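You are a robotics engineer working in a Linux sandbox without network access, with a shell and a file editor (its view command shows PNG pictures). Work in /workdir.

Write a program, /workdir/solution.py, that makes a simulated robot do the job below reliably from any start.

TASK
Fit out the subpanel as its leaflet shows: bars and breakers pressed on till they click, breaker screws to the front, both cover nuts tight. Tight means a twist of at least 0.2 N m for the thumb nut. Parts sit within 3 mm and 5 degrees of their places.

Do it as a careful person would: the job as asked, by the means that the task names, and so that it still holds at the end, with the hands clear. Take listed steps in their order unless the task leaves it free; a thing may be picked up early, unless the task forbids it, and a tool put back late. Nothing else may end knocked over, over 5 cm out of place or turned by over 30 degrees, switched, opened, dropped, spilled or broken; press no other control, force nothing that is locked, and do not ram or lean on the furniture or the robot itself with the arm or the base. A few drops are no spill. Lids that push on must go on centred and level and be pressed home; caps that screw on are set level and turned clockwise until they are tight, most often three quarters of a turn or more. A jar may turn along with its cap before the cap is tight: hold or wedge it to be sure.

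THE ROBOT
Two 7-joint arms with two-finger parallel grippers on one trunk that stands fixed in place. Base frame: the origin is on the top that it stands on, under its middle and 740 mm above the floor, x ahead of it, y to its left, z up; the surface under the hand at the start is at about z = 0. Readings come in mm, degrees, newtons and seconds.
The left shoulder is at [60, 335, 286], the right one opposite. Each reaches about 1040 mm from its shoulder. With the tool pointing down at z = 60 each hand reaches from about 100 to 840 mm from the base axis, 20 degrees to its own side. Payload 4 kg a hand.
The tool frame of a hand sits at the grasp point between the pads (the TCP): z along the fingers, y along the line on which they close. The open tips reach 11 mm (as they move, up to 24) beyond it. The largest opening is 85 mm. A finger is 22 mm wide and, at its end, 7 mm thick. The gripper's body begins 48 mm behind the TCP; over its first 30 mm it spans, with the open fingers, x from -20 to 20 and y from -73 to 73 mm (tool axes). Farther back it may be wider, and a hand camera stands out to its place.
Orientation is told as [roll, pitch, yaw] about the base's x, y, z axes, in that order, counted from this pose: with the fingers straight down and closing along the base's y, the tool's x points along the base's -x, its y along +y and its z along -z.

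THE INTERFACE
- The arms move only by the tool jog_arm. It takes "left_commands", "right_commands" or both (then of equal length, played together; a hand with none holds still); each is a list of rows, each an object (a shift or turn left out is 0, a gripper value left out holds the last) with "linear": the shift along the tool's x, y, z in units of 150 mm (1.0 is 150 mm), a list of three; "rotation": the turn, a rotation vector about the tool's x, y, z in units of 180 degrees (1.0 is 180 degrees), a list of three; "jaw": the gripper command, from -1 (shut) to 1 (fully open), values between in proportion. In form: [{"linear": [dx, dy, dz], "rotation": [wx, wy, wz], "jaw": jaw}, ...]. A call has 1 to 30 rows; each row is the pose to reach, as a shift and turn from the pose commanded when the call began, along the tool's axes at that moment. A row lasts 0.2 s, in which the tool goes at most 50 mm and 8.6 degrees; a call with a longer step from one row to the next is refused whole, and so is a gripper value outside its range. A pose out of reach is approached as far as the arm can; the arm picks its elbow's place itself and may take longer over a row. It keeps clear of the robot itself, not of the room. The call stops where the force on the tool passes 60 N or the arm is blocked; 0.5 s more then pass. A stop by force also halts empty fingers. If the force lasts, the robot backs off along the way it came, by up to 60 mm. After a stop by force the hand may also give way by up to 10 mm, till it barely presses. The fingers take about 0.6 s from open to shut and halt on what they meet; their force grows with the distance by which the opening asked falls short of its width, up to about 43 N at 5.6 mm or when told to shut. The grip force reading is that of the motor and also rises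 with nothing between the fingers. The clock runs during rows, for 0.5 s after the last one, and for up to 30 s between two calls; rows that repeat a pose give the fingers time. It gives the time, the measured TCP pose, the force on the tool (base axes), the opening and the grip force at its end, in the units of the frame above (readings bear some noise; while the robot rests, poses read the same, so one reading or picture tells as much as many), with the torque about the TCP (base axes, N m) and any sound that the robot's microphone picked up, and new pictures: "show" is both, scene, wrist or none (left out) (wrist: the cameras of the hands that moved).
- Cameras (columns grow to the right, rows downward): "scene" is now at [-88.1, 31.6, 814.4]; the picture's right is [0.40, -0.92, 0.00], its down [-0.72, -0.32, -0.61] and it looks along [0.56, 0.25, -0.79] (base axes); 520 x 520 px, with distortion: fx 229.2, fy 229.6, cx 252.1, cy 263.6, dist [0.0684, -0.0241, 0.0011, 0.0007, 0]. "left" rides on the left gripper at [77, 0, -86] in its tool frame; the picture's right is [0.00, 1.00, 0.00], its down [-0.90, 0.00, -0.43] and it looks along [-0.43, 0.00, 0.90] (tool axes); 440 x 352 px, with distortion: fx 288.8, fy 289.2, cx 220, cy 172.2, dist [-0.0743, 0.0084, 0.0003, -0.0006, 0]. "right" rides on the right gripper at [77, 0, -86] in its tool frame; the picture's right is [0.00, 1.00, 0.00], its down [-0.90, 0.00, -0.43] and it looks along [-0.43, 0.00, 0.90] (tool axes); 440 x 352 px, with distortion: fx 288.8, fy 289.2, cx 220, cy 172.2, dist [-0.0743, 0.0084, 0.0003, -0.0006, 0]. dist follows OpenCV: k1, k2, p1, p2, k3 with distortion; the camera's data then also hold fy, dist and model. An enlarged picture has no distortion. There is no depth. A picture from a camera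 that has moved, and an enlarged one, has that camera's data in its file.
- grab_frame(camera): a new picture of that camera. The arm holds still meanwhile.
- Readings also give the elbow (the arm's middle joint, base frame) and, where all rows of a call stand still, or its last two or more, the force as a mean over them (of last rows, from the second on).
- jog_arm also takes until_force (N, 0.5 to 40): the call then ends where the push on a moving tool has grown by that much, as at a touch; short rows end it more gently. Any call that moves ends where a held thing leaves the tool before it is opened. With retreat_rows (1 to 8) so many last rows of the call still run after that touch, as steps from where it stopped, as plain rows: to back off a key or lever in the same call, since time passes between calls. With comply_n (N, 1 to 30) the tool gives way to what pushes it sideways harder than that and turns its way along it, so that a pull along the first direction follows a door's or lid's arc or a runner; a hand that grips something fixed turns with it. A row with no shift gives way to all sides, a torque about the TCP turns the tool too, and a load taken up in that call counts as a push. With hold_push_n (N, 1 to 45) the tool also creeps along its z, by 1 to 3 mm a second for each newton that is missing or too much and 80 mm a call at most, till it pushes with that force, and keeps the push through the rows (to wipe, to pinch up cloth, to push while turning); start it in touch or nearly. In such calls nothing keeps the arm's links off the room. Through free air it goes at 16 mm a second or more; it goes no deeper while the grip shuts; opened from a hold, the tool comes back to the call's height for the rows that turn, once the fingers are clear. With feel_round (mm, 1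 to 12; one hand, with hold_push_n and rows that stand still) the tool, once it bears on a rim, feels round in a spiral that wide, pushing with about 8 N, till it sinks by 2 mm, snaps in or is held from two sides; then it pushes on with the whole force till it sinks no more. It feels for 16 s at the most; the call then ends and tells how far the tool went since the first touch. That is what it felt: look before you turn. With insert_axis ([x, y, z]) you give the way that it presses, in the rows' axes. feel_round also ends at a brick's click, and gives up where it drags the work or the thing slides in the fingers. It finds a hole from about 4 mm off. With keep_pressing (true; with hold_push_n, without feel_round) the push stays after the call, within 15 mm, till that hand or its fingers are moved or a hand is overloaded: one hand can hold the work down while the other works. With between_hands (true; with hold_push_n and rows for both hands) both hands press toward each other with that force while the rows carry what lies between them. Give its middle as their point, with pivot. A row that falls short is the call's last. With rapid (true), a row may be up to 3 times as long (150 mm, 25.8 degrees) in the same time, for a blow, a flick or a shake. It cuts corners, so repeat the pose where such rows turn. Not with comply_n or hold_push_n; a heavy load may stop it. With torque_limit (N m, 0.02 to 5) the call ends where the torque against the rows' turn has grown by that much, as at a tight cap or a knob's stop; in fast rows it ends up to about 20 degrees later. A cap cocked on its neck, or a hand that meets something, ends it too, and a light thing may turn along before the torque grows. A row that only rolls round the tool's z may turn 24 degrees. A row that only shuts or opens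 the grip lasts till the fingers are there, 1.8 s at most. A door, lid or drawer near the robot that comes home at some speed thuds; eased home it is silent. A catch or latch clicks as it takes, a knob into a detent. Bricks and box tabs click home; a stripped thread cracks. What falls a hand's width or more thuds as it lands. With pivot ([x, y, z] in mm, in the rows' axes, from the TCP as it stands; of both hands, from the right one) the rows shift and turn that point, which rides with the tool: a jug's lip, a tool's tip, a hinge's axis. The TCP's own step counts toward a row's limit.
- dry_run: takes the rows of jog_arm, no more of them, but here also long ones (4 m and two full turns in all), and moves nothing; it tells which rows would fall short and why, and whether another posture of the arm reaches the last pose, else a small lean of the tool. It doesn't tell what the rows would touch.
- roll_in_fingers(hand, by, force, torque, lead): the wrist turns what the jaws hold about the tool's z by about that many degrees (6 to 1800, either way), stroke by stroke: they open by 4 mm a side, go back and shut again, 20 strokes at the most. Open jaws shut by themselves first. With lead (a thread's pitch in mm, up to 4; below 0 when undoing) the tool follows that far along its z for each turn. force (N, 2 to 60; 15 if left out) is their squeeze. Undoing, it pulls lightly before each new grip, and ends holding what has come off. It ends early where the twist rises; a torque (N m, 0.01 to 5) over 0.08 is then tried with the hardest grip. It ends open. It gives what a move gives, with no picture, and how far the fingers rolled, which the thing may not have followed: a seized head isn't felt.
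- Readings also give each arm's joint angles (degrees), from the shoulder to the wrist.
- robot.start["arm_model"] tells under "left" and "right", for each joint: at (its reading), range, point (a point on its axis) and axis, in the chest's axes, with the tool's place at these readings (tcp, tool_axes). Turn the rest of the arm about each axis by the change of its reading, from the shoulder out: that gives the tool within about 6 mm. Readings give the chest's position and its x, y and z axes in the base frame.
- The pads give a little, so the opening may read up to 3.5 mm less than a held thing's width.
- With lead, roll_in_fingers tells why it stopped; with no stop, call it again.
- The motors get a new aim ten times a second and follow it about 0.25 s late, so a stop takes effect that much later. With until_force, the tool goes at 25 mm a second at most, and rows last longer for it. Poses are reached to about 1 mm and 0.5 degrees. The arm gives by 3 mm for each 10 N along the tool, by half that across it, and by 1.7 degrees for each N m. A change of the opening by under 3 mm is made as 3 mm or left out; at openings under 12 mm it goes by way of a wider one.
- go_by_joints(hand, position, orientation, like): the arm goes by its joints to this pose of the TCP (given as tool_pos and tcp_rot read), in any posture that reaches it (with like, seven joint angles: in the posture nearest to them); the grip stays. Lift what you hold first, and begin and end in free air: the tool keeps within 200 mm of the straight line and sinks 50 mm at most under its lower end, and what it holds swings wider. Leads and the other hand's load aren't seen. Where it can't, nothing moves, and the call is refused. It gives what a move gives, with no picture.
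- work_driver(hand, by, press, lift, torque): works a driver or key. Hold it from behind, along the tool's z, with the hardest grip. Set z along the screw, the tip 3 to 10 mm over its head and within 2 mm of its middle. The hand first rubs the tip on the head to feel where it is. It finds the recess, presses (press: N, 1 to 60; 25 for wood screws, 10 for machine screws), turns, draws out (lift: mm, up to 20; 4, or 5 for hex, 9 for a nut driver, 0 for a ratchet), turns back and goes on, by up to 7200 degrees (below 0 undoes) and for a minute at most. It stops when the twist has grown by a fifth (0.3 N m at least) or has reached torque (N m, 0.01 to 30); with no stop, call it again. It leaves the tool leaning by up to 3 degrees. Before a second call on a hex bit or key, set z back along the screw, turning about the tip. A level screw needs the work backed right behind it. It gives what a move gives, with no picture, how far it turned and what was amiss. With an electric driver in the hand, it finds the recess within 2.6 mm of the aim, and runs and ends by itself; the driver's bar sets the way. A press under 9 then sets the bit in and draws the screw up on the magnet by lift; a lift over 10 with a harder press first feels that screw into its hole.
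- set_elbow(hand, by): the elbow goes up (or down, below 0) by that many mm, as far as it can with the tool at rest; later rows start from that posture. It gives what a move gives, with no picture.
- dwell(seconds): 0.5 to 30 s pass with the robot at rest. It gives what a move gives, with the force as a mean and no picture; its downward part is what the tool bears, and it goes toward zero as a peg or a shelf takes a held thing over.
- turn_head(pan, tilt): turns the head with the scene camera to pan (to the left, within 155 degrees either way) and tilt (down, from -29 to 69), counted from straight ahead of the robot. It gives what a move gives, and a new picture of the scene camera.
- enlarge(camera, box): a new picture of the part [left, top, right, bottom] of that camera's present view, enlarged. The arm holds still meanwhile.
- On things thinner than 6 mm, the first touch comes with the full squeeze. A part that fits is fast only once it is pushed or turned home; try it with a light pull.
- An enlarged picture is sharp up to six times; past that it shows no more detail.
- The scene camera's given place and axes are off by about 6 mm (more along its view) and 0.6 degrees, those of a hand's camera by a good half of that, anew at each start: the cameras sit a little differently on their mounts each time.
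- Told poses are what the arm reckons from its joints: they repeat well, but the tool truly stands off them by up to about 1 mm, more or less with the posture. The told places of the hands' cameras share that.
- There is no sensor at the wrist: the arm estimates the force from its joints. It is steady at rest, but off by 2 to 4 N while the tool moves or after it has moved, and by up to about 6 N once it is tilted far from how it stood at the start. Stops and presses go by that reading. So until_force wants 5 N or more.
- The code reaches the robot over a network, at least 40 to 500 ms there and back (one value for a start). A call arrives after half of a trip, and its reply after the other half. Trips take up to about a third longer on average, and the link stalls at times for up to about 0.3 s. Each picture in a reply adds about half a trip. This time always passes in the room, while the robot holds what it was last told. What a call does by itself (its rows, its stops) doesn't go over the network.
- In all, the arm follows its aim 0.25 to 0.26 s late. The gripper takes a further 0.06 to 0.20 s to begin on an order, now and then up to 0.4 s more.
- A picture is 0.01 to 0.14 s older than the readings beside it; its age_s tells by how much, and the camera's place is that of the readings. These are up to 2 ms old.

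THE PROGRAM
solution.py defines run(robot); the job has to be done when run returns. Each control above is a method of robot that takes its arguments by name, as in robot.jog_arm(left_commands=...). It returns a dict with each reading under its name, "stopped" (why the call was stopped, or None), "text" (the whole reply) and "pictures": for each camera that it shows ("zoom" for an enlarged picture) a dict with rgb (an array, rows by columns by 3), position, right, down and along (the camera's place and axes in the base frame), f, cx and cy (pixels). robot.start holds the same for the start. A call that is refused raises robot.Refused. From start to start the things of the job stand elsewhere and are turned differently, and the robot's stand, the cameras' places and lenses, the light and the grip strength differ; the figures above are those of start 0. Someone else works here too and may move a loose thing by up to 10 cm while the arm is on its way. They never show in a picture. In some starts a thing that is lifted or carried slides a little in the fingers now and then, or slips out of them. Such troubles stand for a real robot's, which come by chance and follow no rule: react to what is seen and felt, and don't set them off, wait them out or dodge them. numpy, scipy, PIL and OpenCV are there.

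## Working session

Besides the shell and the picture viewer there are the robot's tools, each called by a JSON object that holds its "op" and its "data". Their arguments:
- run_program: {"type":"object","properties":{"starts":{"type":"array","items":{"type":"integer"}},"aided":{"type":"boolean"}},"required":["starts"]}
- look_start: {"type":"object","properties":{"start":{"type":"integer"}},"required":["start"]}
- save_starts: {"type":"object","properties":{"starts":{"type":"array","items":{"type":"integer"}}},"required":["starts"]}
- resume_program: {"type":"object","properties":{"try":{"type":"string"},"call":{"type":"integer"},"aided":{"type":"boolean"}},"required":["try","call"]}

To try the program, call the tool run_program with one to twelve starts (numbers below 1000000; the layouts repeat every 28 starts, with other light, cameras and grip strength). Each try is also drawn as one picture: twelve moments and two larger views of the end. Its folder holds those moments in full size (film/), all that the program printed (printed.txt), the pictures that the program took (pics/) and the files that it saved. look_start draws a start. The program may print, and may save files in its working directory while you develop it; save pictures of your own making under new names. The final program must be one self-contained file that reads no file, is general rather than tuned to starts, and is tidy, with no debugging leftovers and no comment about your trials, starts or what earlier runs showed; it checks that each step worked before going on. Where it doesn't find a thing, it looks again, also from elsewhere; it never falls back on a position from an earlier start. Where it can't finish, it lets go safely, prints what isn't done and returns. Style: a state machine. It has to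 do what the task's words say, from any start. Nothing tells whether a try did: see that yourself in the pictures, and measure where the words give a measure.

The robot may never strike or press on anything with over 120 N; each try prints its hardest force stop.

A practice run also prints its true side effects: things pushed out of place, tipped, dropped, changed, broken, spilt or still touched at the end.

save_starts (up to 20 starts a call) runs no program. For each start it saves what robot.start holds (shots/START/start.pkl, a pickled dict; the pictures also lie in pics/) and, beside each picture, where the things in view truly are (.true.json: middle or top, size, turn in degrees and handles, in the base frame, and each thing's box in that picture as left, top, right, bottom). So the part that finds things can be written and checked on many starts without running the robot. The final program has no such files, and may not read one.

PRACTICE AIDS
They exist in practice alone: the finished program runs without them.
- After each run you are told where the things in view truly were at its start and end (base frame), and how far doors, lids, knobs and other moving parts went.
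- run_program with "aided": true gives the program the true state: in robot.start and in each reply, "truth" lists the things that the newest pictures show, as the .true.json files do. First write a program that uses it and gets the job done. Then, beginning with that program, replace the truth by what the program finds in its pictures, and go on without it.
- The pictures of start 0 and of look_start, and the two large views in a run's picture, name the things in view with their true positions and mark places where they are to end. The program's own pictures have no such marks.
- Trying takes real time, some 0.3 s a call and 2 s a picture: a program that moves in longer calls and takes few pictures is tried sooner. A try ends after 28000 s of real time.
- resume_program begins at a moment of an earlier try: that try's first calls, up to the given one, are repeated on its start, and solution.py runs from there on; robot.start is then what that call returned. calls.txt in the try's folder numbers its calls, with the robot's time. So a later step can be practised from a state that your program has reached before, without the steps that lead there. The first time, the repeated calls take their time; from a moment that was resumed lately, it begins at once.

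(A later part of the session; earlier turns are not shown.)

```bash
cd /workdir; ls; ls dev | head -80; ls -d bak dev/bak 2>&1
```

```text
__pycache__
bak
dev
pics
runs
shots
solution.py
start0
tmp
build.sh
cal1.py
d1.py
d2.py
d3.py
d4.py
df2.py
dimfit.py
e1.py
e2.py
e3.py
e4.py
e5.py
e6.py
final_candidate1.py
geo.py
ins.py
lg.sh
lib.py
mm.py
mock.py
off.py
p1.py
p2.py
p3.py
p4.py
p5.py
p6.py
shapes_p.py
sub.py
t1.py
t10.py
t11.py
t12.py
t13.py
t14.py
t15.py
t16.py
t17.py
t18.py
t19.py
t2.py
t20.py
t21.py
t22.py
t23.py
t24.py
t25.py
t26.py
t27.py
t28.py
t29.py
t3.py
t30.py
t31.py
t4.py
t5.py
t6.py
t7.py
t8.py
t9.py
tri.py
vis.py
x1.py
x2.py
x3.py
x4.py
x5.py
x6.py
x7.py
xlib.py
ls: cannot access 'dev/bak': No such file or directory
bak
```

{"op": "run_program", "data": {"starts": [20,21,22,23,24]}}

```text
start 20: the program ran to its end; ended at 1415 s after 603 calls; force stops 0; side effects: none; picture: runs/031_start20/film.png
truly, at the start (base frame, mm): cable grommet middle [694.0, 422.0, 14.0], turned -161.0 degrees; cable grommet middle [615.0, 397.0, 14.0], turned -176.0 degrees; cable grommet middle [467.0, 400.0, 14.0], turned -165.0 degrees; subpanel cover middle [247.0, 255.0, 12.0], turned -86.0 degrees; neutral bar middle [444.0, 335.0, 12.0], turned 179.0 degrees; ground bar middle [653.0, 334.0, 12.0], turned -162.0 degrees; main breaker middle [777.0, 168.0, 34.0], turned 170.0 degrees; red double breaker middle [834.0, 411.0, 34.0], turned -176.0 degrees; yellow breaker middle [904.0, 254.0, 34.0], turned -156.0 degrees; yellow breaker middle [754.0, 372.0, 34.0], turned 170.0 degrees; white breaker middle [1016.0, 227.0, 34.0], turned -177.0 degrees; blue breaker middle [755.0, 267.0, 34.0], turned 148.0 degrees; white breaker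 middle [898.0, 402.0, 34.0], turned 175.0 degrees; yellow breaker middle [848.0, 168.0, 34.0], turned 177.0 degrees; blue breaker middle [974.0, 254.0, 34.0], turned 169.0 degrees; blue breaker middle [935.0, 153.0, 34.0], turned 179.0 degrees
truly, at the end (base frame, mm): cable grommet middle [440.0, 304.0, 42.0], turned 180.0 degrees; cable grommet middle [550.0, 303.0, 42.0], turned -180.0 degrees; cable grommet middle [660.0, 304.0, 42.0], turned -180.0 degrees; subpanel cover middle [551.0, 215.0, 68.0], turned 180.0 degrees; neutral bar middle [615.0, 268.0, 34.0], turned -180.0 degrees; ground bar middle [485.0, 268.0, 34.0], turned 180.0 degrees; main breaker middle [664.0, 193.0, 48.0], turned -180.0 degrees; red double breaker middle [626.0, 193.0, 48.0], turned 180.0 degrees; yellow breaker middle [502.0, 193.0, 48.0], turned -180.0 degrees; yellow breaker middle [598.0, 193.0, 48.0], turned 180.0 degrees; white breaker middle [522.0, 193.0, 48.0], turned -180.0 degrees; blue breaker middle [541.0, 193.0, 48.0], turned 180.0 degrees; white breaker middle [560.0, 193.0, 48.0], turned 180.0 degrees; yellow breaker middle [579.0, 193.0, 48.0], turned 180.0 degrees; blue breaker middle [464.0, 193.0, 48.0], turned 180.0 degrees; blue breaker middle [483.0, 193.0, 48.0], turned 180.0 degrees
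The subpanel is fitted out.

start 21: the program ran to its end; ended at 1525 s after 616 calls; force stops 0; side effects: none; picture: runs/031_start21/film.png
truly, at the start (base frame, mm): cable grommet middle [651.0, 329.0, 14.0], turned 156.0 degrees; cable grommet middle [598.0, 430.0, 14.0], turned -178.0 degrees; cable grommet middle [658.0, 417.0, 14.0], turned 167.0 degrees; subpanel cover middle [227.0, 274.0, 12.0], turned -93.0 degrees; neutral bar middle [432.0, 346.0, 12.0], turned 179.0 degrees; ground bar middle [592.0, 377.0, 12.0], turned -180.0 degrees; main breaker middle [759.0, 115.0, 34.0], turned -174.0 degrees; red double breaker middle [854.0, 388.0, 34.0], turned -159.0 degrees; yellow breaker middle [909.0, 275.0, 34.0], turned -174.0 degrees; yellow breaker middle [778.0, 362.0, 34.0], turned -172.0 degrees; white breaker middle [1021.0, 184.0, 34.0], turned -170.0 degrees; blue breaker middle [783.0, 240.0, 34.0], turned 145.0 degrees; white breaker middle [924.0, 373.0, 34.0], turned 166.0 degrees; yellow breaker middle [828.0, 82.0, 34.0], turned -160.0 degrees; blue breaker middle [962.0, 239.0, 34.0], turned 171.0 degrees; blue breaker middle [897.0, 146.0, 34.0], turned 172.0 degrees
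truly, at the end (base frame, mm): cable grommet middle [440.0, 303.0, 42.0], turned 180.0 degrees; cable grommet middle [660.0, 304.0, 42.0], turned -180.0 degrees; cable grommet middle [550.0, 303.0, 42.0], turned 180.0 degrees; subpanel cover middle [551.0, 214.0, 68.0], turned 180.0 degrees; neutral bar middle [615.0, 268.0, 34.0], turned 180.0 degrees; ground bar middle [485.0, 268.0, 34.0], turned 180.0 degrees; main breaker middle [664.0, 193.0, 48.0], turned 180.0 degrees; red double breaker middle [626.0, 193.0, 48.0], turned 180.0 degrees; yellow breaker middle [502.0, 193.0, 48.0], turned -180.0 degrees; yellow breaker middle [598.0, 193.0, 48.0], turned 180.0 degrees; white breaker middle [522.0, 193.0, 48.0], turned 180.0 degrees; blue breaker middle [541.0, 193.0, 48.0], turned 180.0 degrees; white breaker middle [560.0, 193.0, 48.0], turned -180.0 degrees; yellow breaker middle [579.0, 193.0, 48.0], turned -180.0 degrees; blue breaker middle [464.0, 193.0, 48.0], turned 180.0 degrees; blue breaker middle [483.0, 193.0, 48.0], turned 180.0 degrees
Trouble in align: the blue sits badly in the fingers
The subpanel is fitted out.

start 22: the program ran to its end; ended at 1391 s after 625 calls; force stops 0; side effects: none; picture: runs/031_start22/film.png
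truly, at the start (base frame, mm): cable grommet middle [679.0, 411.0, 14.0], turned 179.0 degrees; cable grommet middle [614.0, 432.0, 14.0], turned -173.0 degrees; cable grommet middle [535.0, 395.0, 14.0], turned -144.0 degrees; subpanel cover middle [215.0, 252.0, 12.0], turned -92.0 degrees; neutral bar middle [582.0, 317.0, 12.0], turned 180.0 degrees; ground bar middle [621.0, 354.0, 12.0], turned 177.0 degrees; main breaker middle [784.0, 156.0, 34.0], turned -171.0 degrees; red double breaker middle [827.0, 352.0, 34.0], turned -179.0 degrees; yellow breaker middle [883.0, 266.0, 34.0], turned -178.0 degrees; yellow breaker middle [736.0, 364.0, 34.0], turned -159.0 degrees; white breaker middle [1015.0, 245.0, 34.0], turned 180.0 degrees; blue breaker middle [804.0, 257.0, 34.0], turned -177.0 degrees; white breaker middle [926.0, 303.0, 34.0], turned 180.0 degrees; yellow breaker middle [844.0, 162.0, 34.0], turned -178.0 degrees; blue breaker middle [978.0, 248.0, 34.0], turned 174.0 degrees; blue breaker middle [925.0, 154.0, 34.0], turned -162.0 degrees
truly, at the end (base frame, mm): cable grommet middle [440.0, 304.0, 42.0], turned 180.0 degrees; cable grommet middle [550.0, 303.0, 42.0], turned 180.0 degrees; cable grommet middle [660.0, 304.0, 42.0], turned -180.0 degrees; subpanel cover middle [551.0, 215.0, 68.0], turned 180.0 degrees; neutral bar middle [615.0, 268.0, 34.0], turned 180.0 degrees; ground bar middle [485.0, 268.0, 34.0], turned -180.0 degrees; main breaker middle [664.0, 193.0, 48.0], turned 180.0 degrees; red double breaker middle [626.0, 193.0, 48.0], turned 180.0 degrees; yellow breaker middle [502.0, 193.0, 48.0], turned 180.0 degrees; yellow breaker middle [598.0, 193.0, 48.0], turned 180.0 degrees; white breaker middle [522.0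, 193.0, 48.0], turned 180.0 degrees; blue breaker middle [541.0, 193.0, 48.0], turned 180.0 degrees; white breaker middle [560.0, 193.0, 48.0], turned -180.0 degrees; yellow breaker middle [579.0, 193.0, 48.0], turned -180.0 degrees; blue breaker middle [464.0, 193.0, 48.0], turned 180.0 degrees; blue breaker middle [483.0, 193.0, 48.0], turned -180.0 degrees
The subpanel is fitted out.

start 23: the program ran to its end; ended at 1399 s after 643 calls; force stops 0; side effects: none; picture: runs/031_start23/film.png
truly, at the start (base frame, mm): cable grommet middle [675.0, 422.0, 14.0], turned -161.0 degrees; cable grommet middle [625.0, 436.0, 14.0], turned 165.0 degrees; cable grommet middle [555.0, 426.0, 14.0], turned 158.0 degrees; subpanel cover middle [229.0, 254.0, 12.0], turned -86.0 degrees; neutral bar middle [483.0, 347.0, 12.0], turned -163.0 degrees; ground bar middle [644.0, 341.0, 12.0], turned 147.0 degrees; main breaker middle [760.0, 150.0, 34.0], turned 169.0 degrees; red double breaker middle [851.0, 365.0, 34.0], turned 162.0 degrees; yellow breaker middle [928.0, 247.0, 34.0], turned -178.0 degrees; yellow breaker middle [742.0, 374.0, 34.0], turned 152.0 degrees; white breaker middle [1013.0, 167.0, 34.0], turned -169.0 degrees; blue breaker middle [745.0, 262.0, 34.0], turned 175.0 degrees; white breaker middle [921.0, 380.0, 34.0], turned -176.0 degrees; yellow breaker middle [788.0, 254.0, 34.0], turned -175.0 degrees; blue breaker middle [1001.0, 277.0, 34.0], turned 174.0 degrees; blue breaker middle [869.0, 147.0, 34.0], turned -161.0 degrees
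truly, at the end (base frame, mm): cable grommet middle [440.0, 303.0, 42.0], turned -180.0 degrees; cable grommet middle [550.0, 304.0, 42.0], turned 180.0 degrees; cable grommet middle [660.0, 304.0, 42.0], turned 180.0 degrees; subpanel cover middle [551.0, 214.0, 68.0], turned 180.0 degrees; neutral bar middle [615.0, 268.0, 34.0], turned -180.0 degrees; ground bar middle [485.0, 268.0, 34.0], turned -180.0 degrees; main breaker middle [664.0, 193.0, 48.0], turned 180.0 degrees; red double breaker middle [626.0, 193.0, 48.0], turned -180.0 degrees; yellow breaker middle [502.0, 193.0, 48.0], turned -180.0 degrees; yellow breaker middle [598.0, 193.0, 48.0], turned 180.0 degrees; white breaker middle [522.0, 193.0, 48.0], turned -180.0 degrees; blue breaker middle [541.0, 193.0, 48.0], turned 180.0 degrees; white breaker middle [560.0, 193.0, 48.0], turned -180.0 degrees; yellow breaker middle [579.0, 193.0, 48.0], turned -180.0 degrees; blue breaker middle [464.0, 193.0, 48.0], turned 180.0 degrees; blue breaker middle [483.0, 193.0, 48.0], turned 180.0 degrees
Trouble in carry: stopped in row 5 (left hand): the held thing left the tool; the commanded pose is now the measured one
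Trouble in align: the yellow sits badly in the fingers
Trouble in carry: stopped in row 9 (left hand): the held thing left the tool; the commanded pose is now the measured one
The subpanel is fitted out.

start 24: the program ran to its end; ended at 1351 s after 603 calls; force stops 0; side effects: none; picture: runs/031_start24/film.png
truly, at the start (base frame, mm): cable grommet middle [698.0, 405.0, 14.0], turned 161.0 degrees; cable grommet middle [602.0, 415.0, 14.0], turned 160.0 degrees; cable grommet middle [511.0, 422.0, 14.0], turned -179.0 degrees; subpanel cover middle [227.0, 247.0, 12.0], turned -91.0 degrees; neutral bar middle [498.0, 365.0, 12.0], turned -177.0 degrees; ground bar middle [623.0, 334.0, 12.0], turned -179.0 degrees; main breaker middle [801.0, 168.0, 34.0], turned 178.0 degrees; red double breaker middle [844.0, 371.0, 34.0], turned -174.0 degrees; yellow breaker middle [927.0, 249.0, 34.0], turned -179.0 degrees; yellow breaker middle [765.0, 370.0, 34.0], turned 156.0 degrees; white breaker middle [977.0, 151.0, 34.0], turned -176.0 degrees; blue breaker middle [751.0, 267.0, 34.0], turned 165.0 degrees; white breaker middle [884.0, 251.0, 34.0], turned -178.0 degrees; yellow breaker middle [846.0, 154.0, 34.0], turned -178.0 degrees; blue breaker middle [1007.0, 261.0, 34.0], turned -161.0 degrees; blue breaker middle [901.0, 151.0, 34.0], turned -159.0 degrees
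truly, at the end (base frame, mm): cable grommet middle [440.0, 303.0, 42.0], turned -180.0 degrees; cable grommet middle [550.0, 303.0, 42.0], turned 180.0 degrees; cable grommet middle [660.0, 303.0, 42.0], turned 180.0 degrees; subpanel cover middle [551.0, 214.0, 68.0], turned 180.0 degrees; neutral bar middle [615.0, 268.0, 34.0], turned 180.0 degrees; ground bar middle [485.0, 268.0, 34.0], turned 180.0 degrees; main breaker middle [664.0, 193.0, 48.0], turned 180.0 degrees; red double breaker middle [626.0, 193.0, 48.0], turned 180.0 degrees; yellow breaker middle [445.0, 193.0, 48.0], turned -180.0 degrees; yellow breaker middle [598.0, 193.0, 48.0], turned 180.0 degrees; white breaker middle [522.0, 193.0, 48.0], turned 180.0 degrees; blue breaker middle [541.0, 193.0, 48.0], turned 180.0 degrees; white breaker middle [560.0, 193.0, 48.0], turned 180.0 degrees; yellow breaker middle [579.0, 193.0, 48.0], turned 180.0 degrees; blue breaker middle [464.0, 193.0, 48.0], turned 180.0 degrees; blue breaker middle [483.0, 193.0, 48.0], turned -180.0 degrees
Trouble in carry: stopped in row 4 (left hand): the held thing left the tool; the commanded pose is now the measured one
Trouble in carry: stopped in row 5 (left hand): the held thing left the tool; the commanded pose is now the measured one
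The subpanel is fitted out.
```

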